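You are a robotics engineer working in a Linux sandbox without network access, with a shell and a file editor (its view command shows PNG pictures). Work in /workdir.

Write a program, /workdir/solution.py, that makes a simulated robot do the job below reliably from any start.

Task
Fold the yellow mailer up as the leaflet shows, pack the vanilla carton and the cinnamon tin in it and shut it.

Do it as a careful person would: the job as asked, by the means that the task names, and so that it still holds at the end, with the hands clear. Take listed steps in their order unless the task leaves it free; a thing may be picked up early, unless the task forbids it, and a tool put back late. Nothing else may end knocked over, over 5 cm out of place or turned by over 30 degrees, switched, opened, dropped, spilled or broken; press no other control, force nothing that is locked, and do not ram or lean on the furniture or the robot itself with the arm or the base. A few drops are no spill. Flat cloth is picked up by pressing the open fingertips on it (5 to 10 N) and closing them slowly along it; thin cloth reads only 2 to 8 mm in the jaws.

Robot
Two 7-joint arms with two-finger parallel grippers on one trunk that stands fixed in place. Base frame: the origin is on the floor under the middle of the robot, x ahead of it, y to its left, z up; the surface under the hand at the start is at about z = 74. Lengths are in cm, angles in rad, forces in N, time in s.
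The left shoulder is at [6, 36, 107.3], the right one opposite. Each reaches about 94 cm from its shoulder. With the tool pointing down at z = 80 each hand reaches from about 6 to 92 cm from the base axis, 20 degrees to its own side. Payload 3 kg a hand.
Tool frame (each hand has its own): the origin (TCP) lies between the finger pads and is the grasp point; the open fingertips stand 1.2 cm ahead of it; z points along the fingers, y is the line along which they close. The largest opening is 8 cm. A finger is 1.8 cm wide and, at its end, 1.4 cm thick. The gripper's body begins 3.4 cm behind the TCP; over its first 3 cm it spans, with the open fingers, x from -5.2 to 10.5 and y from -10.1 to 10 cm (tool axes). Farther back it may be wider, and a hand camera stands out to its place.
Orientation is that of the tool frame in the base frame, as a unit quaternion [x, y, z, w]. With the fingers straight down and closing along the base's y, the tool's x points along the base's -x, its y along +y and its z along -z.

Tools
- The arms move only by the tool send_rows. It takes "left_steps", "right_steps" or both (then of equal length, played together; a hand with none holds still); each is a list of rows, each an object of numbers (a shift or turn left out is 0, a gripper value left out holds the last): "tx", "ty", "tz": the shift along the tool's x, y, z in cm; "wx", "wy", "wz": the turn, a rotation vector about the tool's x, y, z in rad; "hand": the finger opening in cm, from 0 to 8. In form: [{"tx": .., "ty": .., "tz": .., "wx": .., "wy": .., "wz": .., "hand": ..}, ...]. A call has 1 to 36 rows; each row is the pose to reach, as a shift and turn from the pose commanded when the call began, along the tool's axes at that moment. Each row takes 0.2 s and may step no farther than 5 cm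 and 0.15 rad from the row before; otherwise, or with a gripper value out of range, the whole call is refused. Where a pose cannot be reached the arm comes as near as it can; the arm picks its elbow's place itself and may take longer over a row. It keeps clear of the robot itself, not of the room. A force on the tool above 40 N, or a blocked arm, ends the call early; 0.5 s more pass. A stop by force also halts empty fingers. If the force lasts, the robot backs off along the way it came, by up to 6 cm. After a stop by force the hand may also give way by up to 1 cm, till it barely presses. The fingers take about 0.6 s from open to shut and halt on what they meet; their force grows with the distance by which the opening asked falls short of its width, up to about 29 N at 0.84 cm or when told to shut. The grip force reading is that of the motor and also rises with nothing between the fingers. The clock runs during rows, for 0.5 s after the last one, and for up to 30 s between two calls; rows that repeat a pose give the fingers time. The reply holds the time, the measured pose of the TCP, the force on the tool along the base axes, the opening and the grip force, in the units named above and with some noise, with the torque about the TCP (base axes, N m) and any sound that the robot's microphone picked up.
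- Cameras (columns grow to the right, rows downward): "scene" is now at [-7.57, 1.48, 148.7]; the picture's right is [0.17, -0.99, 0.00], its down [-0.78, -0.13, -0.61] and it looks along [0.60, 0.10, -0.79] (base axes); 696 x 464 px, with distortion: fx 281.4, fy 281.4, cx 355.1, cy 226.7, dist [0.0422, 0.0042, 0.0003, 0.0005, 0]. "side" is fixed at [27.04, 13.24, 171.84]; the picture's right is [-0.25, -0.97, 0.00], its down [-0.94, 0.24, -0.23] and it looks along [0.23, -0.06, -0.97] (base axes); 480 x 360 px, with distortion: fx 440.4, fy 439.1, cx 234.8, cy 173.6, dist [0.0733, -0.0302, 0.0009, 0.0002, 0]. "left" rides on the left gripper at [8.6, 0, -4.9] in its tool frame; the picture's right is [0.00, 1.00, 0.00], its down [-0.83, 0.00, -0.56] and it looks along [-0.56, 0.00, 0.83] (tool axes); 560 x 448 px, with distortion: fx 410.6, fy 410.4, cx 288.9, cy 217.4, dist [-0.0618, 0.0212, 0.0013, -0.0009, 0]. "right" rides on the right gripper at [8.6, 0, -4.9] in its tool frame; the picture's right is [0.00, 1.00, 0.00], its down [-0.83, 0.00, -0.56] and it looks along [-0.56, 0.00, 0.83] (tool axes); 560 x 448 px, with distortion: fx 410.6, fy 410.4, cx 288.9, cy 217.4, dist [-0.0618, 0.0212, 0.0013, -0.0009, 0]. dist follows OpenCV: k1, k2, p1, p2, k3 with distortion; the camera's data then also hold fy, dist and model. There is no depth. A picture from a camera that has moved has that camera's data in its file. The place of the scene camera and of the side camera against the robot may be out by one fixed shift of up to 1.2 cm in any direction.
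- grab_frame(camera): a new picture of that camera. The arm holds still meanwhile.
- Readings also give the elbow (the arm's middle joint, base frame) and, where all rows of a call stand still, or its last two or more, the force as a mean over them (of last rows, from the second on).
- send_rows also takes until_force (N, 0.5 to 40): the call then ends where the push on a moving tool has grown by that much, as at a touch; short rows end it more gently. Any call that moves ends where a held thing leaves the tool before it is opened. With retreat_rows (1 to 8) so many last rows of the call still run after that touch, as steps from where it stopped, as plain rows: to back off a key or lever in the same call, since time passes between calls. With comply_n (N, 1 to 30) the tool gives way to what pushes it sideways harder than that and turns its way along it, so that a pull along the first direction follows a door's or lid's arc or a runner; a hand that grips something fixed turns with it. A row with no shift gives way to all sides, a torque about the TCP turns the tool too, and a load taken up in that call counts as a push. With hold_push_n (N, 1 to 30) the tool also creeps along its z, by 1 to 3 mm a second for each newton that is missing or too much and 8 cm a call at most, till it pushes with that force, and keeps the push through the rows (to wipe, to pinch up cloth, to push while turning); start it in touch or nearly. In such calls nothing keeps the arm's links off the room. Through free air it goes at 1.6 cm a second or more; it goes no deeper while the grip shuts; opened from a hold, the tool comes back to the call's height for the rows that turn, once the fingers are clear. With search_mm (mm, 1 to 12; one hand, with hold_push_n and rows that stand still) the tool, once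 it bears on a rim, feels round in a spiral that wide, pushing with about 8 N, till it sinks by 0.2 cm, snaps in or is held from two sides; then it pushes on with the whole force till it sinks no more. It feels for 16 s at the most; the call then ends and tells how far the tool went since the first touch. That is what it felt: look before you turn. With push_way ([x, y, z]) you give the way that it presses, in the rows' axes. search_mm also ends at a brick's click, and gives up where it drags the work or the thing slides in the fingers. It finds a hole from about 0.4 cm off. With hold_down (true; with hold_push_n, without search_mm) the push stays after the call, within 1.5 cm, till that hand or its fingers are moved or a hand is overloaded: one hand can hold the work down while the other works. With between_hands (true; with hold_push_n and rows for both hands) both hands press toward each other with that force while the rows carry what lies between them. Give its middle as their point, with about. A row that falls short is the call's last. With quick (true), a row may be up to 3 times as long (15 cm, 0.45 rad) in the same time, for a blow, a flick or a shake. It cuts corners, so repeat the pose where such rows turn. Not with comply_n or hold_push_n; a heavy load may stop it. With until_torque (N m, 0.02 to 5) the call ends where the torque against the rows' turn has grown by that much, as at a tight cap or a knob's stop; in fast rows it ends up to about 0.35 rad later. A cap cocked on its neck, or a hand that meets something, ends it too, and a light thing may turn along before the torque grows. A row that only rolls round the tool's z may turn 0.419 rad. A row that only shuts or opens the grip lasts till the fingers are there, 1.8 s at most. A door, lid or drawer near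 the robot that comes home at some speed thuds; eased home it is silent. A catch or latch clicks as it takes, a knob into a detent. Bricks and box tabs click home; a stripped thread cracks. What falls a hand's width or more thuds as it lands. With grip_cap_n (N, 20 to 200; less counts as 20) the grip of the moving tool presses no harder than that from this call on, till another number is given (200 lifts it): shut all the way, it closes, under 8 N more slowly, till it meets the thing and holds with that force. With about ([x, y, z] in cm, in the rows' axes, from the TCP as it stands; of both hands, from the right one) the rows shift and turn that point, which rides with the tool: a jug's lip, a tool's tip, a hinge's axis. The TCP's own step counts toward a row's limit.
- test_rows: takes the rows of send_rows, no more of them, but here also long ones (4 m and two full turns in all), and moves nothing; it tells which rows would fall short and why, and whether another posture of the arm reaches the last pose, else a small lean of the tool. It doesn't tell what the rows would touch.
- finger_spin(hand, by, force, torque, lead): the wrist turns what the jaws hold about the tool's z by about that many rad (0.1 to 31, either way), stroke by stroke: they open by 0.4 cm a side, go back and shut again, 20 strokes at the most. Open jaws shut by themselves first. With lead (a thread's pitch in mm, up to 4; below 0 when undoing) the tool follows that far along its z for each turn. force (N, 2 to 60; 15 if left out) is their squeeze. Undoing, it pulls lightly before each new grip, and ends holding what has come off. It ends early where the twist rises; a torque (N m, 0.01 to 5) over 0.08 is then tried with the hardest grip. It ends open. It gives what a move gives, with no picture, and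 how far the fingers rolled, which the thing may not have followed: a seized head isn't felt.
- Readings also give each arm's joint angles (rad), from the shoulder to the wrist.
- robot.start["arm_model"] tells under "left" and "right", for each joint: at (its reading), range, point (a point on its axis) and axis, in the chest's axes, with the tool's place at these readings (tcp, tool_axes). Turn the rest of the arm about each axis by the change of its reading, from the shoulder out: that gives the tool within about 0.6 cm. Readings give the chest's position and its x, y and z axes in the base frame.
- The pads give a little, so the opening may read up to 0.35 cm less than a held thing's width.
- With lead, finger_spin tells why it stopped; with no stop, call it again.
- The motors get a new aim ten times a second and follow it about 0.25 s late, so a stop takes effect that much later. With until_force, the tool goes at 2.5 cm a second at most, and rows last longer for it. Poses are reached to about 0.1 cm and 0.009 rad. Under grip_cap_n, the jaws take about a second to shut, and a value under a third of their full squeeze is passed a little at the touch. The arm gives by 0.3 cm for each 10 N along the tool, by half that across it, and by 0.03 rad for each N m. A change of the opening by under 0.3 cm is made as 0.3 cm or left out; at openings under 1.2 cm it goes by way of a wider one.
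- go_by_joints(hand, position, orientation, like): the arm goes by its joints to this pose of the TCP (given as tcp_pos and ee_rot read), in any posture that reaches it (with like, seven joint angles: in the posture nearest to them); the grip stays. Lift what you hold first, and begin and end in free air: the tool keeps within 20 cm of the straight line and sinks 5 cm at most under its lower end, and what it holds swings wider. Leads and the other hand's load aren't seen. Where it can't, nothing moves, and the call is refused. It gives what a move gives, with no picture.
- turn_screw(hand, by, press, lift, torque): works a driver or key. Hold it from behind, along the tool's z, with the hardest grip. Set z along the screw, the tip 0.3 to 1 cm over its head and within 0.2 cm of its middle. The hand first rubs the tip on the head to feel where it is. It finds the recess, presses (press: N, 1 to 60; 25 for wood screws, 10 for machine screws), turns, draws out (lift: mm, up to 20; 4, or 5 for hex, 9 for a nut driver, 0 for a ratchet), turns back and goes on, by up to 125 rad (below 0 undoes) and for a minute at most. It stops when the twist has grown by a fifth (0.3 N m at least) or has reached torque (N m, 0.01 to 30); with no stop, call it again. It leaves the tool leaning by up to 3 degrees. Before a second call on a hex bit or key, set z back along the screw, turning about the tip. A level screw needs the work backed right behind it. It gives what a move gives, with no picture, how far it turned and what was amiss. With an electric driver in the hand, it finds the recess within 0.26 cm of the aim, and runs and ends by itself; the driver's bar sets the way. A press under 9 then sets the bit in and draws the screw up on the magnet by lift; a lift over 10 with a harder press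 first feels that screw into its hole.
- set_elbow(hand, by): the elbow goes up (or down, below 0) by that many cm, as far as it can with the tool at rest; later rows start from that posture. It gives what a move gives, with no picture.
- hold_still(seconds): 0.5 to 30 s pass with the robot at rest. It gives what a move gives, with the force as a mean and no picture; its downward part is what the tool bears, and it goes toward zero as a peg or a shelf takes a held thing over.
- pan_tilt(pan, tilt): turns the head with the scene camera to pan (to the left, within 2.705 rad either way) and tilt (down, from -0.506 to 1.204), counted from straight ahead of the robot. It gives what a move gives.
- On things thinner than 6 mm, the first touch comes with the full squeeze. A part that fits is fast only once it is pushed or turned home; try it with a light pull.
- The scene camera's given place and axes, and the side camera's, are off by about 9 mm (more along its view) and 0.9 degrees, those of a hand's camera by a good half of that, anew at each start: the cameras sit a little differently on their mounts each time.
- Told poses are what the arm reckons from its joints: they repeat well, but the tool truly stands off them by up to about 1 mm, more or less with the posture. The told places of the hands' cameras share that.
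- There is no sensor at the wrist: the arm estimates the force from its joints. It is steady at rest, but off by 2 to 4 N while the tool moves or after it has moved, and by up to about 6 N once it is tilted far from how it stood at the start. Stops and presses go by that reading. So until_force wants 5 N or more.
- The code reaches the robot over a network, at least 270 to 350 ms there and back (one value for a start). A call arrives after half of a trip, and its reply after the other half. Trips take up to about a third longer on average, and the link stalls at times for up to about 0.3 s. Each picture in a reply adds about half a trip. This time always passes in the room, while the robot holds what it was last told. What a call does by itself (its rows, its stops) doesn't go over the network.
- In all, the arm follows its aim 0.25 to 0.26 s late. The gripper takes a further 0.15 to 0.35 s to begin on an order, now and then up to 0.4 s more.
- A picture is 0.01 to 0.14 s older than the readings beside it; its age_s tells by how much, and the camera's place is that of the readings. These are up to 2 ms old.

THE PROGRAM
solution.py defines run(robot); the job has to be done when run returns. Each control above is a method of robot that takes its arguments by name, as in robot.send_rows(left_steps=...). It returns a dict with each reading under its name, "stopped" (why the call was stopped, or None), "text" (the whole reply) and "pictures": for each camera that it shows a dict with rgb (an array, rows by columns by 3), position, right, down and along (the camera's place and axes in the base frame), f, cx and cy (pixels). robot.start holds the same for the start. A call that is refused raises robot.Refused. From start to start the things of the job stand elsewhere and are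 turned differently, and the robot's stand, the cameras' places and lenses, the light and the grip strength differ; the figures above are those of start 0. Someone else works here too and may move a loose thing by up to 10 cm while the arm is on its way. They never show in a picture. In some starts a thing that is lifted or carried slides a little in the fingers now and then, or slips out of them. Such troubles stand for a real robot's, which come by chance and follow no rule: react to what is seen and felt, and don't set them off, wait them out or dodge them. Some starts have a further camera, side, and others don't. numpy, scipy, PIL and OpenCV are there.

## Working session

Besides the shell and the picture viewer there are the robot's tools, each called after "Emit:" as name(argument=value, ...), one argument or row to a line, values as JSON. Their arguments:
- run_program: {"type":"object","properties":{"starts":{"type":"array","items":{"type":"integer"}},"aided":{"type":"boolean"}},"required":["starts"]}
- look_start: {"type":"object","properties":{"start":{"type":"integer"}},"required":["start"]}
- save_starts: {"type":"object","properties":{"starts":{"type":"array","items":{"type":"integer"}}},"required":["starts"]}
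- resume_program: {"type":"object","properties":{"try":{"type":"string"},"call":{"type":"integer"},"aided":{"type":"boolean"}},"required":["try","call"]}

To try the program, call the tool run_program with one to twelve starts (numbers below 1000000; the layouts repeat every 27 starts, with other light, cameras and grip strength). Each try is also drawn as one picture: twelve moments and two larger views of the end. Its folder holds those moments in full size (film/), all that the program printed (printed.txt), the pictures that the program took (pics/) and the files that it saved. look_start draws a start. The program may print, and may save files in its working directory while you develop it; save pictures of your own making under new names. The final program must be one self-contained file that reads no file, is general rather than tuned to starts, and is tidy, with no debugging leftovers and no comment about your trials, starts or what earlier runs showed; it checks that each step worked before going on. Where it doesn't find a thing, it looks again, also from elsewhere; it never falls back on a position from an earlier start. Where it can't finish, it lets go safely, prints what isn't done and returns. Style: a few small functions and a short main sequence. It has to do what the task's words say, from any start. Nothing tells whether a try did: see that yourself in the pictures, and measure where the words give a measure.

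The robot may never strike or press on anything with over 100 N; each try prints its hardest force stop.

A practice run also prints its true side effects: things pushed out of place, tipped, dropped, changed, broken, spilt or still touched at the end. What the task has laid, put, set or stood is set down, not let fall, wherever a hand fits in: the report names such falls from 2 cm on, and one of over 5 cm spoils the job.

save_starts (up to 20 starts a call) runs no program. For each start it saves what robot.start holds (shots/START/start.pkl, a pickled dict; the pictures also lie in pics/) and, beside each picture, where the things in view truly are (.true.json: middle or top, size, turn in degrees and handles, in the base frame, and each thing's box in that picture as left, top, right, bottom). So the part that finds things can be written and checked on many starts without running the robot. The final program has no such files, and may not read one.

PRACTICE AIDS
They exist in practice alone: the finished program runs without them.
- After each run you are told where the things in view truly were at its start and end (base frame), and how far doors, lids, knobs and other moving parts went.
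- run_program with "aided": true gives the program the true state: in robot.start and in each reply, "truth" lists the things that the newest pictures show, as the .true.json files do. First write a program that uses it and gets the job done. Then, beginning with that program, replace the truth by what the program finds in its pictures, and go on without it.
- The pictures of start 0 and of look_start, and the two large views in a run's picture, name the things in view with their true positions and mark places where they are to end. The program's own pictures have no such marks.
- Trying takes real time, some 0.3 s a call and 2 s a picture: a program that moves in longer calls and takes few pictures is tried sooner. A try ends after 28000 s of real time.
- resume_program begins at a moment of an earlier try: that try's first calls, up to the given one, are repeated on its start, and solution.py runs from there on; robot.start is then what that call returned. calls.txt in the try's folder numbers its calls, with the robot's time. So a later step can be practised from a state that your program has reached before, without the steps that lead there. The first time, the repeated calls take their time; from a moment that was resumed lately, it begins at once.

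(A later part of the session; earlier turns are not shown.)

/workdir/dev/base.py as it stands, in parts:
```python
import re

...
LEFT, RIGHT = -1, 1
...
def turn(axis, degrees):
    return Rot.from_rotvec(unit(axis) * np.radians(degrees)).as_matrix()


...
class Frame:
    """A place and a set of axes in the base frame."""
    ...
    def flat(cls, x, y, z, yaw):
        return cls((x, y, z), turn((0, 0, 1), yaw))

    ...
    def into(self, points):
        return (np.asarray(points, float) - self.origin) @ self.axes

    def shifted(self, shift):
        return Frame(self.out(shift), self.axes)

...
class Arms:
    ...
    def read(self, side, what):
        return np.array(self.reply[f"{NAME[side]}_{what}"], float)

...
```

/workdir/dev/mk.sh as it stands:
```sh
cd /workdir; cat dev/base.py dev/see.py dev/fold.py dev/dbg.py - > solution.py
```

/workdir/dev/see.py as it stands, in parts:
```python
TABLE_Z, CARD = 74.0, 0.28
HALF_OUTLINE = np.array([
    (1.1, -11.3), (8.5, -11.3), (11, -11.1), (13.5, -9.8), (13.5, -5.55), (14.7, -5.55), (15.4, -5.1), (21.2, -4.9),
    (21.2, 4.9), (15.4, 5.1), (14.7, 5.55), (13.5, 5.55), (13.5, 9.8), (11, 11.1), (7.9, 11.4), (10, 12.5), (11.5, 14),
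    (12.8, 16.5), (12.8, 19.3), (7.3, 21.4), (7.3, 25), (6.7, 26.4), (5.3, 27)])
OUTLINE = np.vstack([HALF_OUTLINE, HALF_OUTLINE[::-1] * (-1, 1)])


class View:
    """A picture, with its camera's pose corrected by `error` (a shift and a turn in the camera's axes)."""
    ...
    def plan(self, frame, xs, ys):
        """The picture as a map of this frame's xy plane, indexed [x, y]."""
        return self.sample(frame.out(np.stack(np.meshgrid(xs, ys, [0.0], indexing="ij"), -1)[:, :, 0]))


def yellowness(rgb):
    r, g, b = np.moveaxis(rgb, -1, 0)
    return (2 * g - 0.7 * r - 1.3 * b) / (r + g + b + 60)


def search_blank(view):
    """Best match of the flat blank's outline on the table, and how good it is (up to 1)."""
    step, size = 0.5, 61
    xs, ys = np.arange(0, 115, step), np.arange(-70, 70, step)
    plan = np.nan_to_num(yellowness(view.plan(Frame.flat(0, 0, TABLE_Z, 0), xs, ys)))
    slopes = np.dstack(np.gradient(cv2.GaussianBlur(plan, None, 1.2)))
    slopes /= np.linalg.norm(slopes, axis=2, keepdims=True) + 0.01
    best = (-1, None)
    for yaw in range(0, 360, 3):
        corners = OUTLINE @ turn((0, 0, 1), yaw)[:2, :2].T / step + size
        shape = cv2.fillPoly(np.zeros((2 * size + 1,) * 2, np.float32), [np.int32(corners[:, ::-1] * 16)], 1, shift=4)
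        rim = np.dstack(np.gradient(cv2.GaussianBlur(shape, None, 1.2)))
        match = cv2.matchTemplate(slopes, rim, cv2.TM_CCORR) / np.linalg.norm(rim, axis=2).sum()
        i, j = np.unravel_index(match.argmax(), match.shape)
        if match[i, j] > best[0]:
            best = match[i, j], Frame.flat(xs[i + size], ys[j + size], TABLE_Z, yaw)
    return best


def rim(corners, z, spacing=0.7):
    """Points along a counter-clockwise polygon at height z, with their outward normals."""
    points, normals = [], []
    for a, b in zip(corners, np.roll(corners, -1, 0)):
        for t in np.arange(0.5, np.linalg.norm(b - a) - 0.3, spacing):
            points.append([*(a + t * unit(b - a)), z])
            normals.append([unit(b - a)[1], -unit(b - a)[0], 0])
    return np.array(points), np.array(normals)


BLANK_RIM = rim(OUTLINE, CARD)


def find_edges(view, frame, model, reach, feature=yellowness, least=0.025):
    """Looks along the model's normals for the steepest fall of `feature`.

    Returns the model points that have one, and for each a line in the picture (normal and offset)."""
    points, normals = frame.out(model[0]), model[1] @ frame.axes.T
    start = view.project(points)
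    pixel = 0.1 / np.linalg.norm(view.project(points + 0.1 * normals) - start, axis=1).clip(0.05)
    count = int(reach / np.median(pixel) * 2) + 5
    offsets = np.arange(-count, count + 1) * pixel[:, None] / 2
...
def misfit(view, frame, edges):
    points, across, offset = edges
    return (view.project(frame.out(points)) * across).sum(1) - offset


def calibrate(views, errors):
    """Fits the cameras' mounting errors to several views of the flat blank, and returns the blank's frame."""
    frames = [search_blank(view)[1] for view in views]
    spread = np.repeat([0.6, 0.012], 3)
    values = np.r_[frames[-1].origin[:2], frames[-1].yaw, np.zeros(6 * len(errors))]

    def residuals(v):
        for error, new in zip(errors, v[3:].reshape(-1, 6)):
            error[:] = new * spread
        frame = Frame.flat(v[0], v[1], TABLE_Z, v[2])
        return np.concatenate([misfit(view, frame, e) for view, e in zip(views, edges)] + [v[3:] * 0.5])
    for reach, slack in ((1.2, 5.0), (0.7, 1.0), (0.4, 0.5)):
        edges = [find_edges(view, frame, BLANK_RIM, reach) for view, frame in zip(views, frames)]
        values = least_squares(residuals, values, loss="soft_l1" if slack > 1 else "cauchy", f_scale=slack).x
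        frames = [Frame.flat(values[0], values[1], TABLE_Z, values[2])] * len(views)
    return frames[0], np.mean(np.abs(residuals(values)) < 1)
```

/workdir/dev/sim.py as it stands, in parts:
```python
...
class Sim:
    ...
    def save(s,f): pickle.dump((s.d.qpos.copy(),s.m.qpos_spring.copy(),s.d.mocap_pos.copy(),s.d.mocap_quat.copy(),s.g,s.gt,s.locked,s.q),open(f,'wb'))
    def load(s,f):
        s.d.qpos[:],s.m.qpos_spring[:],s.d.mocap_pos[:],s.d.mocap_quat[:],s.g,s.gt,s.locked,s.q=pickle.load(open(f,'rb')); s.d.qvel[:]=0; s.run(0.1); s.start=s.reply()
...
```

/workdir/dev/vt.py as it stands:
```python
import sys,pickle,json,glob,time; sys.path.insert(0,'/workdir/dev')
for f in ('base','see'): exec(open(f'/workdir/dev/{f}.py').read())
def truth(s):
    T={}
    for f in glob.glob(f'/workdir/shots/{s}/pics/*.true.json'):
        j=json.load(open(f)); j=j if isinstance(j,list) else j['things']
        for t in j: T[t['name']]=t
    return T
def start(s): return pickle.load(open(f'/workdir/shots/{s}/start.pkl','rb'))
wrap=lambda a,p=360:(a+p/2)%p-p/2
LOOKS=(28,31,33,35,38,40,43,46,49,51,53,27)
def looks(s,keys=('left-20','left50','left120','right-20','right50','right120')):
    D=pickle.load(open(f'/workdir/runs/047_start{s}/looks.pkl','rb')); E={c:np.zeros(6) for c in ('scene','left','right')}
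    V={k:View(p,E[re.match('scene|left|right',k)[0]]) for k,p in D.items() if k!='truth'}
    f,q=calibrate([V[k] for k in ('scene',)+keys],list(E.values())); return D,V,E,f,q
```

```bash
cd /workdir; python3 - <<'E'
exec(open('/workdir/dev/vt.py').read())
C=pickle.load(open('dev/cal.pkl','rb')); xs=np.arange(-22.5,22.5,0.04); ys=np.arange(-12.5,28,0.04); acc=[]
for s in LOOKS:
    if s in (53,): continue
    D=pickle.load(open(f'runs/047_start{s}/looks.pkl','rb')); E,o,yaw=C[s]
    for k in ('left-20','left50','left120','right-20','right50','right120'):
        im=View(D[k],E[re.match('left|right',k)[0]]).plan(Frame.flat(o[0],o[1],74.28,yaw),xs,ys); acc.append(yellowness(im))
A=np.nanmedian(acc,0); A=(A[1:]+A[:0:-1])/2; A=np.vstack([A[:1],A]); np.save('dev/avg.npy',A)
h=A[len(xs)//2:]; im=np.clip((h+0.05)/0.35*255,0,255).astype(np.uint8); im=cv2.cvtColor(im,cv2.COLOR_GRAY2BGR)
P=lambda p:(int((p[1]+12.5)/0.04),int(p[0]/0.04))
for a in OUTLINE[:len(HALF_OUTLINE)]: cv2.circle(im,P(a),3,(0,0,255),-1)
cv2.imwrite('v/a.png',im)
m=(h>0.16).astype(np.uint8); c=max(cv2.findContours(m,cv2.RETR_EXTERNAL,cv2.CHAIN_APPROX_NONE)[0],key=len)
c=cv2.approxPolyDP(c,1.6,True)[:,0]; print([(round(float(xs[len(xs)//2+j]),2),round(float(ys[i]),2)) for i,j in c]); print(np.percentile(h,[10,30,70,90]))
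E
```

```text
[(1.38, -11.26), (8.34, -11.22), (8.78, -11.02), (10.46, -10.94), (11.06, -10.82), (13.14, -9.66), (13.42, -9.38), (13.46, -6.22), (13.26, -5.82), (13.38, -5.58), (14.58, -5.5), (15.02, -5.1), (20.82, -4.82), (21.06, -4.54), (21.06, -4.1), (21.3, -3.46), (21.3, -2.14), (21.06, -1.46), (21.06, 1.54), (21.3, 2.18), (21.3, 3.5), (20.98, 4.74), (20.86, 4.86), (20.1, 4.94), (14.98, 5.14), (14.54, 5.54), (13.38, 5.62), (13.26, 5.74), (13.46, 6.26), (13.46, 9.34), (13.34, 9.54), (11.1, 10.86), (10.58, 10.98), (8.86, 11.06), (8.38, 11.34), (8.34, 11.5), (8.46, 11.62), (9.66, 12.22), (11.06, 13.5), (12.5, 15.58), (12.7, 16.1), (12.7, 19.02), (12.62, 19.22), (12.34, 19.46), (8.14, 20.9), (7.86, 21.1), (7.7, 21.62), (7.26, 22.02), (7.26, 24.94), (7.1, 25.58), (6.7, 26.22), (6.38, 26.5), (5.82, 26.82), (5.06, 26.98), (-0.02, 26.98), (-0.02, -10.22), (0.26, -10.22), (0.62, -10.42), (1.06, -11.1)]
[0.06102026 0.06634006 0.25628823 0.26320537]
```

View /workdir/v/a.png

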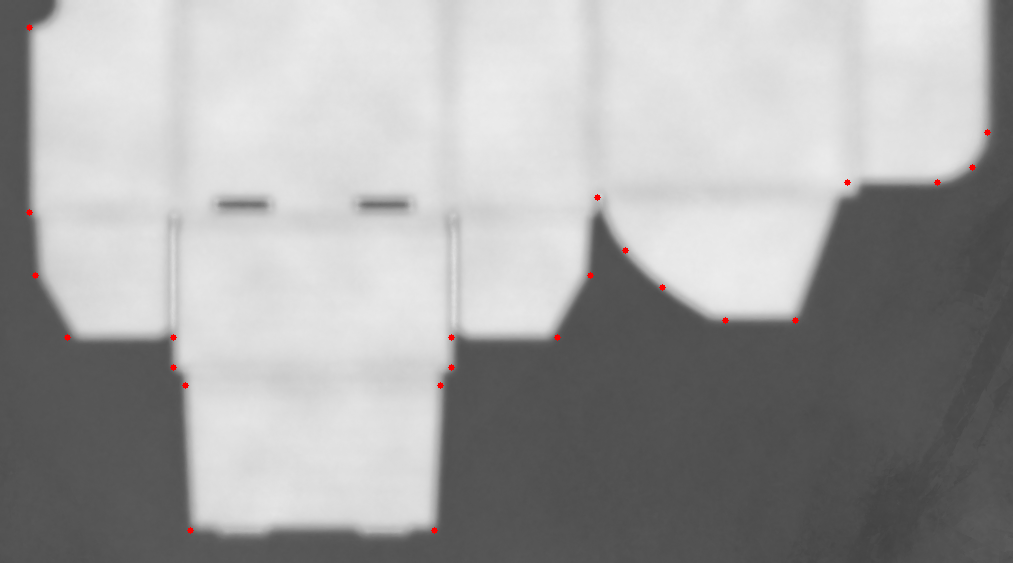

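```bash
cd /workdir; python3 - <<'E'
s=open('dev/see.py').read()
a=s.index('HALF_OUTLINE = '); b=s.index('OUTLINE = np.vstack')
s=s[:a]+'''HALF_OUTLINE = np.array([
    (1.1, -11.27), (8.4, -11.25), (8.7, -11.05), (10.9, -10.93), (13.47, -9.5), (13.47, -5.58), (14.6, -5.53),
    (15, -5.12), (21.15, -4.85), (21.15, 4.85), (15, 5.12), (14.6, 5.53), (13.47, 5.58), (13.47, 9.5), (10.9, 10.93),
    (8.7, 11.05), (8.2, 11.5), (9.7, 12.25), (11.1, 13.5), (12.72, 15.9), (12.72, 19.3), (7.85, 21), (7.7, 21.7),
    (7.27, 21.8), (7.27, 25.1), (6.7, 26.25), (5.4, 26.98)])
'''+s[b:]
a=s.index('def search_blank'); b=s.index('def rim(')
s=s[:a]+'''def redness(rgb):
    return -yellowness(rgb)


def search(view, outline, z, feature, low=(15, -55), high=(90, 55), step=0.5):
    """Best match of an outline with its middle between two corners of the table: its score (up to 1) and frame."""
    size = int(np.linalg.norm(outline, axis=1).max() / step) + 5
    xs, ys = (a + step * np.arange(-size, (b - a) / step + size + 1) for a, b in zip(low, high))
    plan = feature(view.plan(Frame.flat(0, 0, TABLE_Z + z, 0), xs, ys))
    slopes = np.nan_to_num(np.dstack(np.gradient(cv2.GaussianBlur(plan, None, 1.2))))
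    slopes /= np.linalg.norm(slopes, axis=2, keepdims=True) + 0.01
    best = (-1, None)
    for yaw in range(0, 360, 3):
        corners = outline @ turn((0, 0, 1), yaw)[:2, :2].T / step + size
        shape = cv2.fillPoly(np.zeros((2 * size + 1,) * 2, np.float32), [np.int32(corners[:, ::-1] * 16)], 1, shift=4)
        border = np.dstack(np.gradient(cv2.GaussianBlur(shape, None, 1.2)))
        match = cv2.matchTemplate(slopes, border, cv2.TM_CCORR) / np.linalg.norm(border, axis=2).sum()
        i, j = np.unravel_index(match.argmax(), match.shape)
        if match[i, j] > best[0]:
            best = match[i, j], Frame.flat(xs[i + size], ys[j + size], TABLE_Z, yaw)
    return best


'''+s[b:]
s=s.replace('search_blank(view)[1]','search(view, OUTLINE, CARD, yellowness)[1]')
s+='''

def refine(view, frame, model, feature=yellowness, reaches=(1.2, 0.6, 0.4)):
    """Slides and turns a frame on the table until the model's edges lie on the picture's; also gives their share."""
    share = 0.0
    for reach in reaches:
        edges = find_edges(view, frame, model, reach, feature)
        if len(edges[0]) < 8:
            return frame, 0.0
        fit = least_squares(lambda v: misfit(view, Frame.flat(*v[:2], TABLE_Z, v[2]), edges),
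                            [*frame.origin[:2], frame.yaw], loss="soft_l1" if reach > 1 else "cauchy")
        frame, share = Frame.flat(*fit.x[:2], TABLE_Z, fit.x[2]), np.sum(np.abs(fit.fun) < 2) / len(model[0])
    return frame, share


def find_table(view):
    """The table's front left corner: where the bright top begins, and where its warm colour ends."""
    xs, ys = np.arange(18, 100, 0.25), np.arange(-30, 75, 0.25)
    plan = view.plan(Frame.flat(0, 0, TABLE_Z, 0), xs, ys)
    light = np.nanmedian(np.log(plan[xs < 60][:, ys < 20].sum(2) + 60), 1)
    front = xs[np.nanargmax(light[4:] - light[:-4]) + 2]
    top = plan[(xs > front + 2) & (xs < front + 35)]
    warm = np.nanmedian((top[..., 0] - top[..., 2]) / (top.sum(2) + 60), 0)
    return np.array([front, ys[np.argmax(warm < 0.25 * np.nanmedian(warm[ys < 20]))]])


def rectangle(width, length):
    return np.array([(1, -1), (1, 1), (-1, 1), (-1, -1)]) * (width / 2, length / 2)
'''
open('dev/see.py','w').write(s)
E
python3 - <<'E'
exec(open('/workdir/dev/vt.py').read())
C=pickle.load(open('dev/cal.pkl','rb'))
def tin(rgb): r,g,b=np.moveaxis(rgb,-1,0); return (r-g)/(r+g+b+60)
for s in list(range(27))+list(LOOKS):
    if s<27: p=start(s)['pictures']['scene']; T=truth(s); e=np.zeros(6)
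    else: D=pickle.load(open(f'runs/047_start{s}/looks.pkl','rb')); p=D['scene']; T=D['truth']; e=C[s][0]['scene']
    v=View(p,e); c=find_table(v); d=T.get('shredding drum',{'centre':[np.nan]*2})['centre']
    o=[s,(c-d[:2]).round(1)]
    for n,sz in (('vanilla carton',(3,8.5)),('cinnamon tin',(4.2,6.2))):
        q,f=search(v,rectangle(*sz),0.9,redness,(c[0]+2,c[1]-77),(c[0]+42,c[1]-2),0.35); col=v.plan(f.shifted((0,0,1.7)),np.arange(-1,1.1,.3),np.arange(-2,2.1,.3))
        o+=['%.2f'%q,(f.origin-T[n]['centre'])[:2].round(0),round(wrap(f.yaw+90-T[n]['yaw'],180)),'%.2f %.2f'%(np.median(tin(col)),np.median(redness(col)))]
    print(*o)
E
```

```text
0 [-19.  87.] 0.64 [  1. -57.] -80 0.35 0.18 0.74 [0. 0.] -4 0.35 0.19
1 [-20.  87.] 0.65 [ 10. -51.] 47 0.36 0.18 0.75 [-2.  1.] -2 0.38 0.20
2 [-18.8  86.2] 0.62 [ -8. -59.] 34 0.33 0.16 0.75 [ 0. -0.] -1 0.34 0.17
3 [-18.8  67.2] 0.46 [ -5. -58.] -82 0.28 0.14 0.72 [0. 1.] 1 0.29 0.15
4 [-18.5  63. ] 0.44 [  4. -58.] -31 0.34 0.16 0.73 [1. 0.] -1 0.33 0.16
5 [-19.5  67.8] 0.57 [  2. -64.] 86 0.32 0.15 0.76 [0. 0.] 0 0.32 0.15
6 [-18.8  87.2] 0.59 [-10. -50.] 51 0.24 0.12 0.75 [ 1. -1.] 2 0.24 0.12
7 [-18.5  89.2] 0.53 [ -1. -47.] -82 0.34 0.18 0.72 [1. 2.] -6 0.34 0.18
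8 [-19.5  86. ] 0.56 [-19. -62.] -54 0.33 0.17 0.73 [-0.  0.] -2 0.33 0.17
9 [nan nan] 0.64 [ 10. -52.] -74 0.32 0.16 0.76 [1. 3.] -4 0.33 0.16
10 [-18.8  56.5] 0.46 [ -2. -58.] -15 0.30 0.14 0.73 [ 0. -1.] -1 0.30 0.14
11 [-16.8  63.5] 0.52 [ 12. -55.] 88 0.28 0.12 0.75 [ 4. -2.] 1 0.29 0.12
12 [-17.   85.8] 0.58 [  2. -57.] -31 0.33 0.16 0.74 [ 2. -0.] -3 0.34 0.17
13 [nan nan] 0.50 [ -9. -52.] 89 0.30 0.16 0.73 [-1.  1.] 0 0.29 0.15
14 [nan nan] 0.48 [  1. -49.] 78 0.35 0.16 0.75 [-1. -1.] -8 0.32 0.14
15 [-18.8  88. ] 0.50 [ 18. -46.] 30 0.32 0.16 0.75 [0. 1.] 2 0.32 0.16
16 [nan nan] 0.58 [ -2. -49.] -83 0.32 0.15 0.73 [1. 0.] 0 0.32 0.15
17 [-18.2  86.5] 0.46 [  3. -52.] -74 0.32 0.15 0.73 [ 1. -1.] -3 0.32 0.15
18 [-18.   85.5] 0.60 [-11. -58.] -28 0.38 0.20 0.76 [ 1. -1.] -5 0.38 0.19
19 [-19.   86.8] 0.47 [ 26. -60.] 30 0.02 -0.01 0.72 [ 0. -0.] 1 0.29 0.16
20 [-18.5  63.5] 0.58 [  5. -41.] 88 0.31 0.15 0.75 [1. 0.] 7 0.30 0.14
21 [-17.8  65.8] 0.48 [  8. -52.] 5 0.29 0.15 0.70 [ 2. -0.] 3 0.29 0.15
22 [nan nan] 0.44 [ 16. -43.] 23 0.28 0.12 0.71 [1. 3.] -6 0.28 0.13
23 [-19.  85.] 0.44 [ -7. -62.] -61 0.24 0.13 0.70 [ 0. -1.] 3 0.24 0.12
24 [-17.2  66.2] 0.59 [-16. -51.] 66 0.40 0.19 0.74 [ 2. -1.] 5 0.36 0.17
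25 [nan nan] 0.59 [ -5. -41.] -12 0.32 0.15 0.75 [1. 1.] -2 0.32 0.15
26 [-16.5  64. ] 0.53 [-26. -46.] 58 0.35 0.17 0.75 [ 3. -3.] 5 0.35 0.17
28 [-18.8  86.2] 0.62 [ 12. -52.] 47 0.32 0.15 0.74 [0. 0.] -2 0.33 0.16
31 [-18.8  62.2] 0.41 [  4. -58.] -31 0.32 0.16 0.73 [0. 0.] -1 0.32 0.17
33 [-19.   57.5] 0.62 [-11. -49.] 51 0.32 0.16 0.77 [ 0. -0.] -1 0.33 0.16
35 [-18.8  86.2] 0.58 [-18. -62.] -54 0.33 0.15 0.75 [0. 0.] -2 0.34 0.16
38 [-19.   86.2] 0.52 [  8. -53.] 88 0.33 0.15 0.75 [0. 0.] 1 0.31 0.15
40 [-18.8  86. ] 0.48 [ -9. -52.] 89 0.27 0.12 0.72 [-0.  0.] 0 0.27 0.12
43 [-18.8  86.5] 0.59 [ -4. -49.] -83 0.31 0.15 0.76 [0. 0.] 0 0.31 0.15
46 [-18.8  57.2] 0.44 [  4. -68.] -36 0.33 0.16 0.73 [0. 0.] 1 0.36 0.18
49 [-18.5  86.2] 0.46 [ 15. -45.] -85 0.33 0.15 0.73 [0. 0.] -6 0.32 0.15
51 [-19.   69.2] 0.59 [-17. -50.] 54 0.31 0.14 0.74 [ 0. -0.] 5 0.31 0.14
53 [-18.8  86.5] 0.49 [-29. -43.] 58 0.38 0.19 0.75 [0. 0.] -7 0.39 0.21
27 [-18.8  86. ] 0.60 [  0. -57.] -86 0.33 0.15 0.77 [0. 0.] -4 0.33 0.15<string>:144: RuntimeWarning: All-NaN slice encountered
```

```bash
cd /workdir; python3 - <<'E'
s=open('dev/see.py').read()
s=s.replace('''high=(90, 55), step=0.5):''','''high=(90, 55), step=0.5, avoid=()):''')
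s=s.replace('''    best = (-1, None)
''','''    allowed = np.ones((len(xs), len(ys)))
    for x, y, _ in avoid:
        allowed[np.hypot(xs[:, None] - x, ys - y) < 4.5] = 0
    best = (-1, None)
''').replace('''/ np.linalg.norm(border, axis=2).sum()
''','''/ np.linalg.norm(border, axis=2).sum()
        match *= allowed[size:-size, size:-size]
''')
s=s.replace('''    warm = np.nanmedian((top[..., 0] - top[..., 2]) / (top.sum(2) + 60), 0)
    return np.array([front, ys[np.argmax(warm < 0.25 * np.nanmedian(warm[ys < 20]))]])''','''    warm = np.percentile(np.nan_to_num((top[..., 0] - top[..., 2]) / (top.sum(2) + 60)), 85, 0)
    return np.array([front, ys[np.argmax(warm < 0.3 * np.median(warm[ys < 20]))]])''')
open('dev/see.py','w').write(s)
E
cat > dev/v1.py <<'E'
exec(open('/workdir/dev/vt.py').read())
C=pickle.load(open('dev/cal.pkl','rb'))
def tin(rgb): r,g,b=np.moveaxis(rgb,-1,0); return (r-g)/(r+g+b+60)
def lg(rgb): r,g,b=np.moveaxis(rgb,-1,0); return -0.25*np.log(g+30)
def mix(rgb): r,g,b=np.moveaxis(rgb,-1,0); return -0.25*np.log((2*g-b).clip(0)+40)
def mix2(rgb): r,g,b=np.moveaxis(rgb,-1,0); return -0.2*np.log((g-b).clip(0)+15)
for s in list(range(27))+list(LOOKS):
    if s<27: p=start(s)['pictures']['scene']; T=truth(s); e=np.zeros(6)
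    else: D=pickle.load(open(f'runs/047_start{s}/looks.pkl','rb')); p=D['scene']; T=D['truth']; e=C[s][0]['scene']
    v=View(p,e); c=find_table(v); d=T.get('shredding drum',{'centre':[np.nan]*2})['centre']
    o=[s,(c-d[:2]).round(1)[1]]; box=((c[0]+2,c[1]-81),(c[0]+42,c[1]-3),0.35); tc=T['cinnamon tin']['centre']; cc=T['vanilla carton']['centre']
    for F in (redness,mix,mix2):
        q,f=search(v,rectangle(3,8.5),0.9,F,*box,[tc]); ok=np.linalg.norm((f.origin-cc)[:2])<4.5
        o+=['%.2f%s'%(q,'' if ok else 'X'),'%.2f'%search(v,rectangle(3,8.5),0.9,F,*box,[tc,f.origin])[0]]
    print(*o,end=' | ' if s%2 else '\n')
E
python3 dev/v1.py
```

```text
0 87.0 0.43 0.41 0.67 0.36 0.61 0.41
1 87.0 0.43 0.42 0.69 0.41 0.56 0.40 | 2 86.0 0.41 0.38 0.61 0.40 0.54 0.42
3 88.5 0.44X 0.43 0.45 0.40 0.61X 0.58 | 4 87.8 0.38X 0.37 0.47 0.35 0.45X 0.43
5 87.2 0.41X 0.40 0.49X 0.46 0.55X 0.51 | 6 87.2 0.37X 0.36 0.68 0.44 0.49 0.40
7 89.2 0.44 0.39 0.65 0.52 0.60 0.50 | 8 86.0 0.43X 0.39 0.67X 0.50 0.66X 0.53
9 nan 0.39 0.38 0.69 0.39 0.55 0.44 | 10 85.5 0.40X 0.38 0.64X 0.57 0.50X 0.44
11 86.2 0.52X 0.41 0.64 0.37 0.55 0.52 | 12 85.5 0.38 0.38 0.56 0.51 0.47 0.47
13 nan 0.41 0.40 0.65X 0.50 0.68X 0.54 | 14 nan 0.44 0.38 0.49 0.44 0.53 0.51
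15 87.8 0.38X 0.38 0.48 0.41 0.47 0.43 | 16 nan 0.41 0.40 0.46 0.43 0.50 0.46
17 86.5 0.41 0.37 0.48 0.36 0.53 0.39 | 18 85.5 0.40X 0.37 0.44 0.41 0.42X 0.42
19 86.8 0.47X 0.44 0.71 0.68 0.65X 0.61 | 20 88.0 0.40X 0.38 0.69 0.37 0.66X 0.51
21 87.0 0.40X 0.37 0.71 0.38 0.58X 0.51 | 22 nan 0.41X 0.38 0.46X 0.45 0.48 0.46
23 85.0 0.42 0.38 0.58X 0.49 0.53X 0.48 | 24 85.8 0.44 0.42 0.63 0.47 0.58 0.51
25 nan 0.39X 0.38 0.49 0.42 0.62X 0.52 | 26 85.2 0.51X 0.41 0.57 0.38 0.53 0.52
28 86.2 0.40X 0.37 0.72 0.42 0.61 0.42
31 86.2 0.40X 0.36 0.50 0.39 0.40X 0.40 | 33 85.5 0.42X 0.37 0.64 0.44 0.59 0.43 | 35 86.2 0.39X 0.38 0.48 0.41 0.48 0.38 | 38 86.2 0.41X 0.39 0.63 0.42 0.53 0.40
40 86.0 0.43 0.38 0.52X 0.46 0.61X 0.61
43 86.2 0.42X 0.40 0.54 0.40 0.55 0.54 | 46 85.8 0.50 0.42 0.71 0.42 0.60 0.54
49 86.2 0.39 0.37 0.47X 0.46 0.44 0.40 | 51 86.5 0.41 0.39 0.62 0.43 0.58 0.49 | 53 86.2 0.46 0.40 0.54 0.43 0.57 0.37 | 27 86.0 0.41X 0.41 0.65 0.39 0.57 0.40 | 
```

```bash
cd /workdir; python3 - <<'E'
exec(open('/workdir/dev/vt.py').read())
o=[]
for s in range(27):
    p=start(s)['pictures']['scene']; c=truth(s)['vanilla carton']['centre']; v=View(p,np.zeros(6)); r=np.arange(10,-10,-0.14)
    o.append(np.nan_to_num(v.plan(Frame.flat(c[0],c[1],75,0),r,r))[:,:,::-1].astype(np.uint8))
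cv2.imwrite('v/a.png',np.vstack([np.hstack(o[i:i+9]) for i in (0,9,18)]))
E
```

```text
(no output)
```

View /workdir/v/a.png

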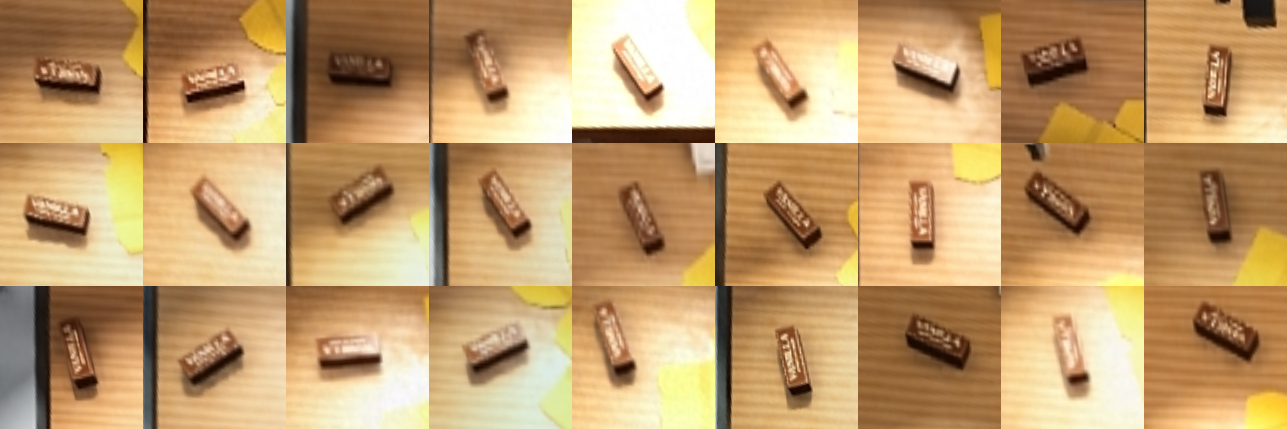

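```bash
cd /workdir; cat > dev/v1.py <<'E'
exec(open('/workdir/dev/vt.py').read())
C=pickle.load(open('dev/cal.pkl','rb'))
def disc(n): return cv2.getStructuringElement(cv2.MORPH_ELLIPSE,(n,n))
def blobs(view,c):
    step=0.3; xs,ys=c[0]+np.arange(-4,50,step),c[1]+np.arange(-90,4,step)
    plan=np.nan_to_num(view.plan(Frame.flat(0,0,TABLE_Z+1,0),xs,ys))
    light=cv2.morphologyEx(np.log(plan[...,1]+20),cv2.MORPH_OPEN,disc(7))
    dark=cv2.morphologyEx(light,cv2.MORPH_BLACKHAT,disc(27))
    r,g,b=np.moveaxis(plan,-1,0); red=(r-g)/(r+g+b+60); 
    dark=np.minimum(dark,0.5)*(cv2.GaussianBlur(red,None,2)>0.03)
    dark=cv2.GaussianBlur(dark,None,5); red=cv2.GaussianBlur(red,None,3)
    dark*=((xs>c[0]+2)&(xs<c[0]+43))[:,None]*((ys>c[1]-82)&(ys<c[1]-3))
    out=[]
    for _ in range(4):
        i,j=np.unravel_index(dark.argmax(),dark.shape); out.append((dark[i,j],red[i,j],xs[i],ys[j])); dark[np.hypot(xs[:,None]-xs[i],ys-ys[j])<6]=0
    return out
for s in list(range(27))+list(LOOKS):
    if s<27: p=start(s)['pictures']['scene']; T=truth(s); e=np.zeros(6)
    else: D=pickle.load(open(f'runs/047_start{s}/looks.pkl','rb')); p=D['scene']; T=D['truth']; e=C[s][0]['scene']
    v=View(p,e); c=find_table(v); o=[s]
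    for q,r,x,y in blobs(v,c):
        n=[k[0].upper() for k in ('cinnamon tin','vanilla carton') if np.hypot(x-T[k]['centre'][0],y-T[k]['centre'][1])<5]
        o+=['%s %.2f/%.2f'%(n[0] if n else '(%d,%d)'%(x-c[0],y-c[1]),q,r)]
    print(*o)
E
python3 dev/v1.py
```

```text
0 C 0.45/0.34 V 0.31/0.16 (42,-36) 0.29/0.12 (7,-81) 0.27/0.12
1 C 0.44/0.36 (6,-81) 0.42/0.17 (42,-80) 0.40/0.10 (42,-33) 0.37/0.13
2 C 0.43/0.33 (6,-81) 0.40/0.15 V 0.36/0.14 V 0.28/0.15
3 C 0.43/0.30 (6,-81) 0.32/0.11 V 0.30/0.15 (25,-6) 0.25/0.13
4 C 0.47/0.33 (7,-81) 0.35/0.13 V 0.33/0.13 V 0.19/0.07
5 C 0.45/0.31 (42,-72) 0.41/0.05 V 0.37/0.13 (7,-81) 0.31/0.12
6 C 0.38/0.30 V 0.35/0.12 (7,-81) 0.24/0.13 V 0.24/0.11
7 C 0.47/0.33 V 0.41/0.16 (33,-81) 0.38/0.07 (6,-81) 0.35/0.13
8 C 0.45/0.33 (6,-81) 0.37/0.13 (37,-14) 0.33/0.09 V 0.32/0.11
9 C 0.44/0.32 V 0.44/0.15 (7,-81) 0.39/0.12 (11,-44) 0.24/0.12
10 C 0.44/0.29 (30,-3) 0.44/0.07 V 0.41/0.13 (42,-81) 0.38/0.10
11 C 0.46/0.31 V 0.35/0.14 (42,-43) 0.33/0.10 (27,-15) 0.22/0.13
12 C 0.45/0.33 (6,-81) 0.44/0.15 V 0.39/0.15 (42,-34) 0.38/0.12
13 C 0.44/0.31 (31,-75) 0.44/0.04 (6,-81) 0.41/0.16 (42,-75) 0.37/0.06
14 C 0.46/0.33 V 0.41/0.15 (5,-81) 0.37/0.14 (13,-53) 0.24/0.13
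15 C 0.47/0.33 V 0.36/0.15 (7,-81) 0.35/0.14 (42,-24) 0.33/0.12
16 C 0.45/0.34 V 0.39/0.14 V 0.31/0.17 (10,-60) 0.20/0.13
17 C 0.46/0.32 V 0.34/0.12 (7,-81) 0.30/0.12 (42,-47) 0.29/0.12
18 C 0.43/0.36 (6,-81) 0.41/0.14 V 0.32/0.15 V 0.32/0.18
19 C 0.45/0.29 V 0.39/0.14 (41,-45) 0.35/0.09 (40,-51) 0.35/0.08
20 C 0.46/0.32 V 0.34/0.14 (7,-81) 0.24/0.13 (31,-3) 0.24/0.14
21 C 0.42/0.30 V 0.38/0.12 (7,-81) 0.34/0.11 V 0.19/0.06
22 C 0.43/0.29 V 0.37/0.15 (42,-33) 0.36/0.11 (18,-62) 0.31/0.14
23 (7,-81) 0.40/0.12 V 0.38/0.14 (42,-21) 0.38/0.10 (38,-26) 0.31/0.08
24 C 0.44/0.34 V 0.43/0.15 (42,-48) 0.34/0.10 (6,-81) 0.33/0.13
25 C 0.44/0.33 (5,-81) 0.41/0.15 V 0.33/0.14 (42,-27) 0.29/0.12
26 C 0.46/0.35 V 0.38/0.16 (38,-15) 0.31/0.16 (42,-38) 0.23/0.12
28 C 0.43/0.32 (7,-81) 0.40/0.13 (42,-32) 0.39/0.11 V 0.34/0.14
31 C 0.46/0.32 (8,-81) 0.38/0.15 V 0.35/0.10 (26,-81) 0.28/0.11
33 C 0.44/0.32 (6,-81) 0.38/0.14 V 0.33/0.09 (24,-81) 0.31/0.12
35 C 0.45/0.32 (6,-81) 0.41/0.15 (42,-37) 0.34/0.12 (17,-66) 0.29/0.14
38 C 0.45/0.34 (7,-81) 0.40/0.15 (41,-40) 0.37/0.13 (26,-81) 0.30/0.13
40 C 0.46/0.28 (6,-81) 0.41/0.15 V 0.34/0.13 (11,-79) 0.32/0.14
43 C 0.44/0.29 V 0.40/0.12 (6,-81) 0.37/0.11 V 0.22/0.13
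46 C 0.47/0.34 V 0.41/0.19 (6,-81) 0.39/0.15 (41,-42) 0.36/0.13
49 C 0.46/0.33 (6,-81) 0.40/0.13 (40,-31) 0.36/0.11 V 0.36/0.15
51 (7,-81) 0.38/0.15 C 0.38/0.32 V 0.36/0.16 (42,-45) 0.26/0.10
53 C 0.45/0.36 (42,-38) 0.41/0.15 V 0.40/0.17 (17,-81) 0.39/0.16
27 C 0.43/0.32 (6,-81) 0.34/0.14 (42,-36) 0.32/0.12 V 0.31/0.16
```

```bash
cd /workdir; python3 - <<'E'
s=open('dev/see.py').read()
a=s.index('def redness'); b=s.index('def rim(')
s=s[:a]+'''def search_blank(view):
    """Best match of the flat blank's outline on the table."""
    step, size = 0.5, 61
    xs, ys = np.arange(-15, 120, step), np.arange(-85, 85, step)
    plan = yellowness(view.plan(Frame.flat(0, 0, TABLE_Z + CARD, 0), xs, ys))
    slopes = np.nan_to_num(np.dstack(np.gradient(cv2.GaussianBlur(plan, None, 1.2))))
    slopes /= np.linalg.norm(slopes, axis=2, keepdims=True) + 0.01
    matches = []
    for yaw in range(0, 360, 3):
        corners = OUTLINE @ turn((0, 0, 1), yaw)[:2, :2].T / step + size
        shape = cv2.fillPoly(np.zeros((2 * size + 1,) * 2, np.float32), [np.int32(corners[:, ::-1] * 16)], 1, shift=4)
        match = cv2.matchTemplate(slopes, np.dstack(np.gradient(cv2.GaussianBlur(shape, None, 1.2))), cv2.TM_CCORR)
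        i, j = np.unravel_index(match.argmax(), match.shape)
        matches.append((match[i, j], xs[i + size], ys[j + size], TABLE_Z, yaw))
    return Frame.flat(*max(matches)[1:])


def darkness(rgb):
    return -0.25 * np.log(rgb[..., 1] + 20)


def search_item(view, item, low, high):
    """Dark patches of the item's size and colour that have a lighter ground on all sides, the best first."""
    step, found = 0.25, []
    middle, span = (low + high) / 2, np.linalg.norm(high - low) / 2 + 8
    grid = np.arange(-span, span, step)
    wide, long = (int(length / step) | 1 for length in item.size)
    for yaw in range(0, 180, 10):
        frame = Frame.flat(*middle, TABLE_Z + ITEM_HEIGHT / 2, yaw)
        plan = np.nan_to_num(view.plan(frame, grid, grid))
        dark = cv2.morphologyEx(darkness(plan), cv2.MORPH_CLOSE, np.ones((5, 5)))
        sides = [np.roll(cv2.blur(dark, box), way * (length // 2 + 7), axis)
                 for axis, box, length in ((0, (long, 4), wide), (1, (4, wide), long)) for way in (-1, 1)]
        score = cv2.blur(dark, (long, wide)) - 0.7 * np.max(sides, 0) - 0.3 * np.mean(sides, 0)
        r, g, b = np.moveaxis(cv2.blur(plan, (long - 4, wide - 4)), -1, 0)
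        red = (r - g) / (r + g + b + 60)
        score *= (red > item.red[0]) & (red < item.red[1])
        for i, j in np.argwhere((score == cv2.dilate(score, np.ones((15, 15)))) & (score > 0.02)):
            x, y, _ = frame.out((grid[i], grid[j], 0))
            if low[0] < x < high[0] and low[1] < y < high[1]:
                found.append((score[i, j], x, y, TABLE_Z, yaw))
    frames = []
    for q, *place in sorted(found, reverse=True):
        if all(np.linalg.norm(f.origin - place[:3]) > 5 for f in frames):
            frames.append(Frame.flat(*place)); frames[-1].q=q
    return frames


'''+s[b:]
s=s.replace('search(view, OUTLINE, CARD, yellowness)[1]','search_blank(view)')
s=s.replace('''TABLE_Z, CARD = 74.0, 0.28
''','''TABLE_Z, CARD, ITEM_HEIGHT = 74.0, 0.28, 1.7
Item = namedtuple("Item", "name size red slot")
CARTON = Item("vanilla carton", (3.0, 8.5), (0.04, 0.22), LEFT)
TIN = Item("cinnamon tin", (4.2, 6.2), (0.16, 1.0), RIGHT)
''')
open('dev/see.py','w').write(s)
E
sed -i 's/^import re$/import re\nfrom collections import namedtuple/' dev/base.py
cat > dev/v1.py <<'E'
exec(open('/workdir/dev/vt.py').read())
C=pickle.load(open('dev/cal.pkl','rb'))
for s in list(range(27))+list(LOOKS):
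    if s<27: p=start(s)['pictures']['scene']; T=truth(s); e=np.zeros(6)
    else: D=pickle.load(open(f'runs/047_start{s}/looks.pkl','rb')); p=D['scene']; T=D['truth']; e=C[s][0]['scene']
    v=View(p,e); c=find_table(v); o=[s]
    for it in (TIN,CARTON):
      for f in search_item(v,it,c+(1,-83),c+(44,-2))[:2+(it is CARTON)]:
        x,y,_=f.origin; n=[k[0].upper() for k in ('cinnamon tin','vanilla carton') if np.hypot(x-T[k]['centre'][0],y-T[k]['centre'][1])<5]
        o+=['%s %.2f'%(n[0] if n else '(%d,%d)'%(x-c[0],y-c[1]),f.q)]
      o+=['/']
    print(*o,end=' || ' if s%2 else '\n')
E
python3 dev/v1.py
```

```text
0 C 0.18 / V 0.15 C 0.07 C 0.05 /
1 C 0.21 (5,-82) 0.12 / V 0.17 (6,-82) 0.12 (43,-81) 0.12 / || 2 C 0.15 / V 0.13 (7,-82) 0.11 C 0.08 /
3 C 0.16 / C 0.10 (25,-3) 0.06 V 0.05 / || 4 C 0.19 / V 0.13 C 0.09 C 0.06 /
5 C 0.16 / (43,-73) 0.22 V 0.10 C 0.08 / || 6 C 0.12 / V 0.21 C 0.10 (25,-2) 0.05 /
7 C 0.21 / V 0.19 C 0.09 (34,-82) 0.08 / || 8 C 0.22 / (36,-16) 0.25 V 0.15 (26,-82) 0.12 /
9 C 0.19 / V 0.21 (28,-82) 0.11 (6,-82) 0.10 / || 10 C 0.16 / (31,-2) 0.28 V 0.15 (41,-80) 0.11 /
11 C 0.16 / V 0.13 C 0.09 (24,-2) 0.05 / || 12 C 0.14 (6,-82) 0.11 / (6,-82) 0.14 (27,-82) 0.13 V 0.11 /
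13 C 0.19 (5,-82) 0.12 / (29,-74) 0.17 (27,-82) 0.13 (35,-75) 0.13 / || 14 C 0.25 / V 0.15 C 0.10 (7,-82) 0.08 /
15 C 0.19 / V 0.11 C 0.08 C 0.08 / || 16 C 0.20 / V 0.16 C 0.08 (18,-2) 0.05 /
17 C 0.18 / V 0.11 C 0.09 (25,-2) 0.05 / || 18 C 0.17 / (6,-82) 0.12 V 0.08 V 0.08 /
19 C 0.17 / (39,-25) 0.21 V 0.18 C 0.10 / || 20 C 0.15 / V 0.16 C 0.08 (30,-2) 0.06 /
21 C 0.13 / V 0.17 C 0.09 (5,-81) 0.04 / || 22 C 0.16 / V 0.10 C 0.09 (42,-35) 0.06 /
23 C 0.12 / (41,-26) 0.21 V 0.15 (43,-36) 0.12 / || 24 C 0.21 / V 0.19 C 0.08 (34,-74) 0.07 /
25 C 0.16 (5,-82) 0.10 / (5,-82) 0.11 V 0.09 C 0.07 / || 26 C 0.21 / V 0.18 C 0.07 C 0.05 /
28 C 0.15 / V 0.16 (8,-81) 0.10 C 0.09 /
31 C 0.22 / V 0.13 C 0.10 (9,-82) 0.07 / || 33 C 0.16 / V 0.17 (6,-81) 0.10 C 0.08 / || 35 C 0.16 (5,-82) 0.12 / (5,-82) 0.12 V 0.09 C 0.07 / || 38 C 0.15 (6,-82) 0.08 / (7,-82) 0.10 V 0.10 C 0.08 /
40 C 0.18 / (27,-82) 0.14 C 0.11 V 0.10 /
43 C 0.15 / V 0.13 (7,-82) 0.09 C 0.08 / || 46 C 0.21 (6,-82) 0.09 / V 0.21 C 0.10 (6,-82) 0.09 /
49 C 0.21 / (6,-82) 0.11 C 0.11 V 0.08 / || 51 (7,-82) 0.13 C 0.11 / V 0.15 (8,-81) 0.11 (42,-43) 0.05 / || 53 C 0.20 V 0.12 / V 0.19 (5,-82) 0.10 (17,-82) 0.09 / || 27 C 0.19 / V 0.15 (29,-82) 0.11 (6,-82) 0.10 / || 
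```

```bash
cd /workdir; cat >> dev/see.py <<'E'


def item_rim(view, frame, item):
    """The item's silhouette: the foot of the sides that face the camera and the top of the others."""
    points, normals = rim(rectangle(*item.size), ITEM_HEIGHT, 0.3)
    points[((frame.into(view.picture["position"]) - points) * normals).sum(1) > 0, 2] = 0
    return points, normals
E
cat > dev/v2.py <<'E'
exec(open('/workdir/dev/vt.py').read())
out={}; ims=[]
def F2(rgb): return 0.5*darkness(rgb)-yellowness(rgb)
for s in LOOKS:
    D,V,E,f,q=looks(s); m=D['truth']['yellow mailer']; out[s]=(E,f.origin,f.yaw); o=[s,'%.2f'%q,(f.origin-m['centre'])[:2].round(2)]
    t=np.array(D['truth']['yellow mailer tuck flap']['centre'])-m['centre']; o+=[round(wrap(f.yaw+90-np.degrees(np.arctan2(t[1],t[0]))),2)]
    g,sh=refine(V['scene'],search_blank(V['scene']),BLANK_RIM); o+=[(g.origin-f.origin)[:2].round(2),'%.2f'%sh]
    print(*o)
pickle.dump(out,open('dev/cal.pkl','wb'))
E
cat > dev/v3.py <<'E'
exec(open('/workdir/dev/vt.py').read())
C=pickle.load(open('dev/cal.pkl','rb'))
def F2(rgb): return 0.5*darkness(rgb)-yellowness(rgb)
for s in LOOKS:
    D=pickle.load(open(f'runs/047_start{s}/looks.pkl','rb')); o=[s]
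    for it,h in ((CARTON,'left'),(TIN,'right')):
      for az in (80,0):
        v=View(D[f'{h}item{az}'],C[s][0][h]); t=D['truth'][it.name]; c=np.array(t['centre'][:2]); fs=search_item(v,it,c-12,c+12)
        if not fs: o+=['none']; continue
        f=fs[0]
        for F in (darkness,F2)[int(sys.argv[1]):][:1]:
            g,sh=refine(v,f,item_rim(v,f,it),F); e=-g.into(t['centre']); o+=['%5.2f %5.2f %3d %.2f|'%(e[0],e[1],wrap(g.yaw+90-t['yaw'],180),sh)]
    print(*o)
E
python3 dev/v2.py; python3 dev/v3.py 0; python3 dev/v3.py 1
```

```text
28 0.93 [ 0.08 -0.08] 0.06 [ 0. -0.] 0.97
31 0.81 [0.04 0.01] 0.18 [-0.01  0.  ] 0.99
33 0.89 [-0.24 -0.15] -0.12 [-0.01 -0.  ] 0.99
28 -2.09  0.04 -14 0.21| -1.23 -0.08 -23 0.29|  0.09 -0.03   0 0.61| -0.12  2.75  37 0.24|
31  0.43  0.49 -15 0.28|  1.06  1.49   0 0.53| -0.02  0.18   0 0.71| -0.29 -0.25   0 0.63|
33  1.64  0.23  -1 0.54|  2.30  0.52  13 0.26| -0.57  0.12   0 0.68| -0.24 -0.23  -7 0.27|
35  0.04 -0.20  -1 0.68| -0.05 -0.01   0 0.53| -0.29  0.19   0 0.77| -0.22  0.36   0 0.47|
38 2644.75 -4166.27 -32 0.38| 11.07 -0.36  76 0.07|  0.23 -0.09   0 0.53|  0.14  1.88  -8 0.37|
40 -0.11  0.02   0 0.68|  0.53  0.41 -16 0.29| -0.41  0.06   0 0.50| -0.85  0.48  27 0.23|
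43 -0.10  0.12   0 0.59| -0.00  0.37  -3 0.38|  0.23  0.22   0 0.52| -0.26  0.29   0 0.48|
46 -0.22  0.42   0 0.63| -0.87  0.76  -8 0.19| -0.01  0.30   0 0.39| -0.20 -0.08   0 0.52|
49 -0.29 -0.55   0 0.53|  1.12  1.09   1 0.68| -0.66 -0.02   0 0.48| -0.79  2.20 -84 0.39|
51 -1.22 -15.36  74 0.29|  1.32  1.15 -26 0.18|  0.23  0.20   0 0.53|  0.19 -0.06   0 0.79|
53  0.01  0.05  -1 0.57|  1.24  0.49 -23 0.16| -0.31  0.32   0 0.65|  0.33 -0.15   0 0.52|
27  0.14 -0.05   0 0.76|  2.11  0.41 -12 0.21|  0.30  0.14   0 0.65| -0.31 -0.12   2 0.56|
28 -2.25 -0.03 -17 0.15| -1.48 -0.28 -25 0.22|  0.09 -0.02   0 0.47|  0.23  1.88  55 0.23|
31 -0.18  0.07   0 0.78|  1.81  1.14  20 0.13| -0.01 -0.18   0 0.50| -0.20 -0.26   0 0.48|
33  0.69  0.07 -16 0.26|  2.27 -0.23  12 0.24| -0.17  0.12   0 0.63| -0.25 -0.25  -7 0.29|
35  0.02 -0.21   0 0.72|  0.22 -0.01   0 0.44|  0.03  0.20   0 0.50|  0.24  0.07   0 0.34|
38 419.47 -1875.95 -12 0.38| 10.86 -0.24  83 0.09|  0.22 -0.10   0 0.79| -0.16  0.21  -6 0.32|
40 -0.12  0.10   0 0.71|  0.16  0.32   0 0.49|  0.00  0.08   0 0.81| -0.28  0.08  58 0.13|
43 -0.11  0.09   0 0.56|  0.19  0.11   0 0.44|  0.24  0.23   0 0.69|  0.17 -0.03   0 0.53|
46 -0.22  0.42   0 0.62| -0.09  0.76   0 0.66|  0.41  0.25  11 0.24| -0.20 -0.09   0 0.44|
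49 -0.29 -0.27   0 0.74|  1.13 -0.33   3 0.44| -0.32 -0.04   0 0.53| -0.79  1.21 -89 0.45|
51 -7.54 -12.32 -73 0.10|  1.42  0.92 -25 0.18|  0.22  0.21   0 0.79|  0.21 -0.07   0 0.58|
53  0.01  0.07  -1 0.54|  1.36  0.62 -26 0.15|  0.02  0.34   0 0.47|  0.34 -0.15   0 0.47|
27  0.14 -0.06   0 0.85|  2.15  0.32 -13 0.15|  0.30  0.14   0 0.73| -0.05 -0.28  -2 0.44|Traceback (most recent call last):
  File "/workdir/dev/v2.py", line 6, in <module>
    t=np.array(D['truth']['yellow mailer tuck flap']['centre'])-m['centre']; o+=[round(wrap(f.yaw+90-np.degrees(np.arctan2(t[1],t[0]))),2)]
               ~~~~~~~~~~^^^^^^^^^^^^^^^^^^^^^^^^^^^
KeyError: 'yellow mailer tuck flap'
```

```bash
cd /workdir; sed -i "s/t=np.array(D\['truth'\]\['yellow mailer tuck flap'\]\['centre'\])/t=np.array(D['truth'].get('yellow mailer tuck flap',D['truth']['yellow mailer back wall'])['centre'])/" dev/v2.py; python3 dev/v2.py; python3 - <<'E'
exec(open('/workdir/dev/vt.py').read())
C=pickle.load(open('dev/cal.pkl','rb')); R=[[],[],[],[]]
for s in LOOKS[:5]+LOOKS[8:]:
    D=pickle.load(open(f'runs/047_start{s}/looks.pkl','rb'))
    for k,(it,h,az) in enumerate(((CARTON,'left',0),(TIN,'right',0))):
        v=View(D[f'{h}item{az}'],C[s][0][h]); t=D['truth'][it.name]; r=np.arange(7,-7,-0.085)
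        p=np.nan_to_num(v.plan(Frame.flat(*t['centre'][:2],75.7,0),r,r)); R[2*k].append(p[:,:,::-1].astype(np.uint8))
        R[2*k+1].append(cv2.cvtColor(np.clip((yellowness(p)+0.15)*900,0,255).astype(np.uint8),cv2.COLOR_GRAY2BGR))
cv2.imwrite('v/a.png',np.vstack([np.hstack(r) for r in R]))
E
```

```text
28 0.93 [ 0.08 -0.08] 0.06 [ 0. -0.] 0.97
31 0.81 [0.04 0.01] 0.18 [-0.01  0.  ] 0.99
33 0.89 [-0.24 -0.15] -0.12 [-0.01 -0.  ] 0.99
35 0.86 [-0.06  0.08] -0.85 [ 0.   -0.01] 0.98
38 0.87 [-0.03 -0.08] 0.26 [-0.01  0.  ] 0.98
40 0.87 [-0.01  0.03] 0.07 [-0.  0.] 0.81
43 0.88 [-0.09  0.09] -0.04 [-0.02  0.01] 0.96
46 0.74 [-0.12 -0.03] 0.42 [-0.    0.02] 0.99
49 0.70 [ 0.3  -0.03] 0.33 [-0.  0.] 0.98
51 0.92 [-0.13  0.02] -0.01 [-0.01 -0.  ] 0.97
53 0.83 [-0.08  0.02] -0.68 [-0.    0.01] 0.99
27 0.94 [0.08 0.07] 0.12 [-0.01  0.  ] 0.98
```

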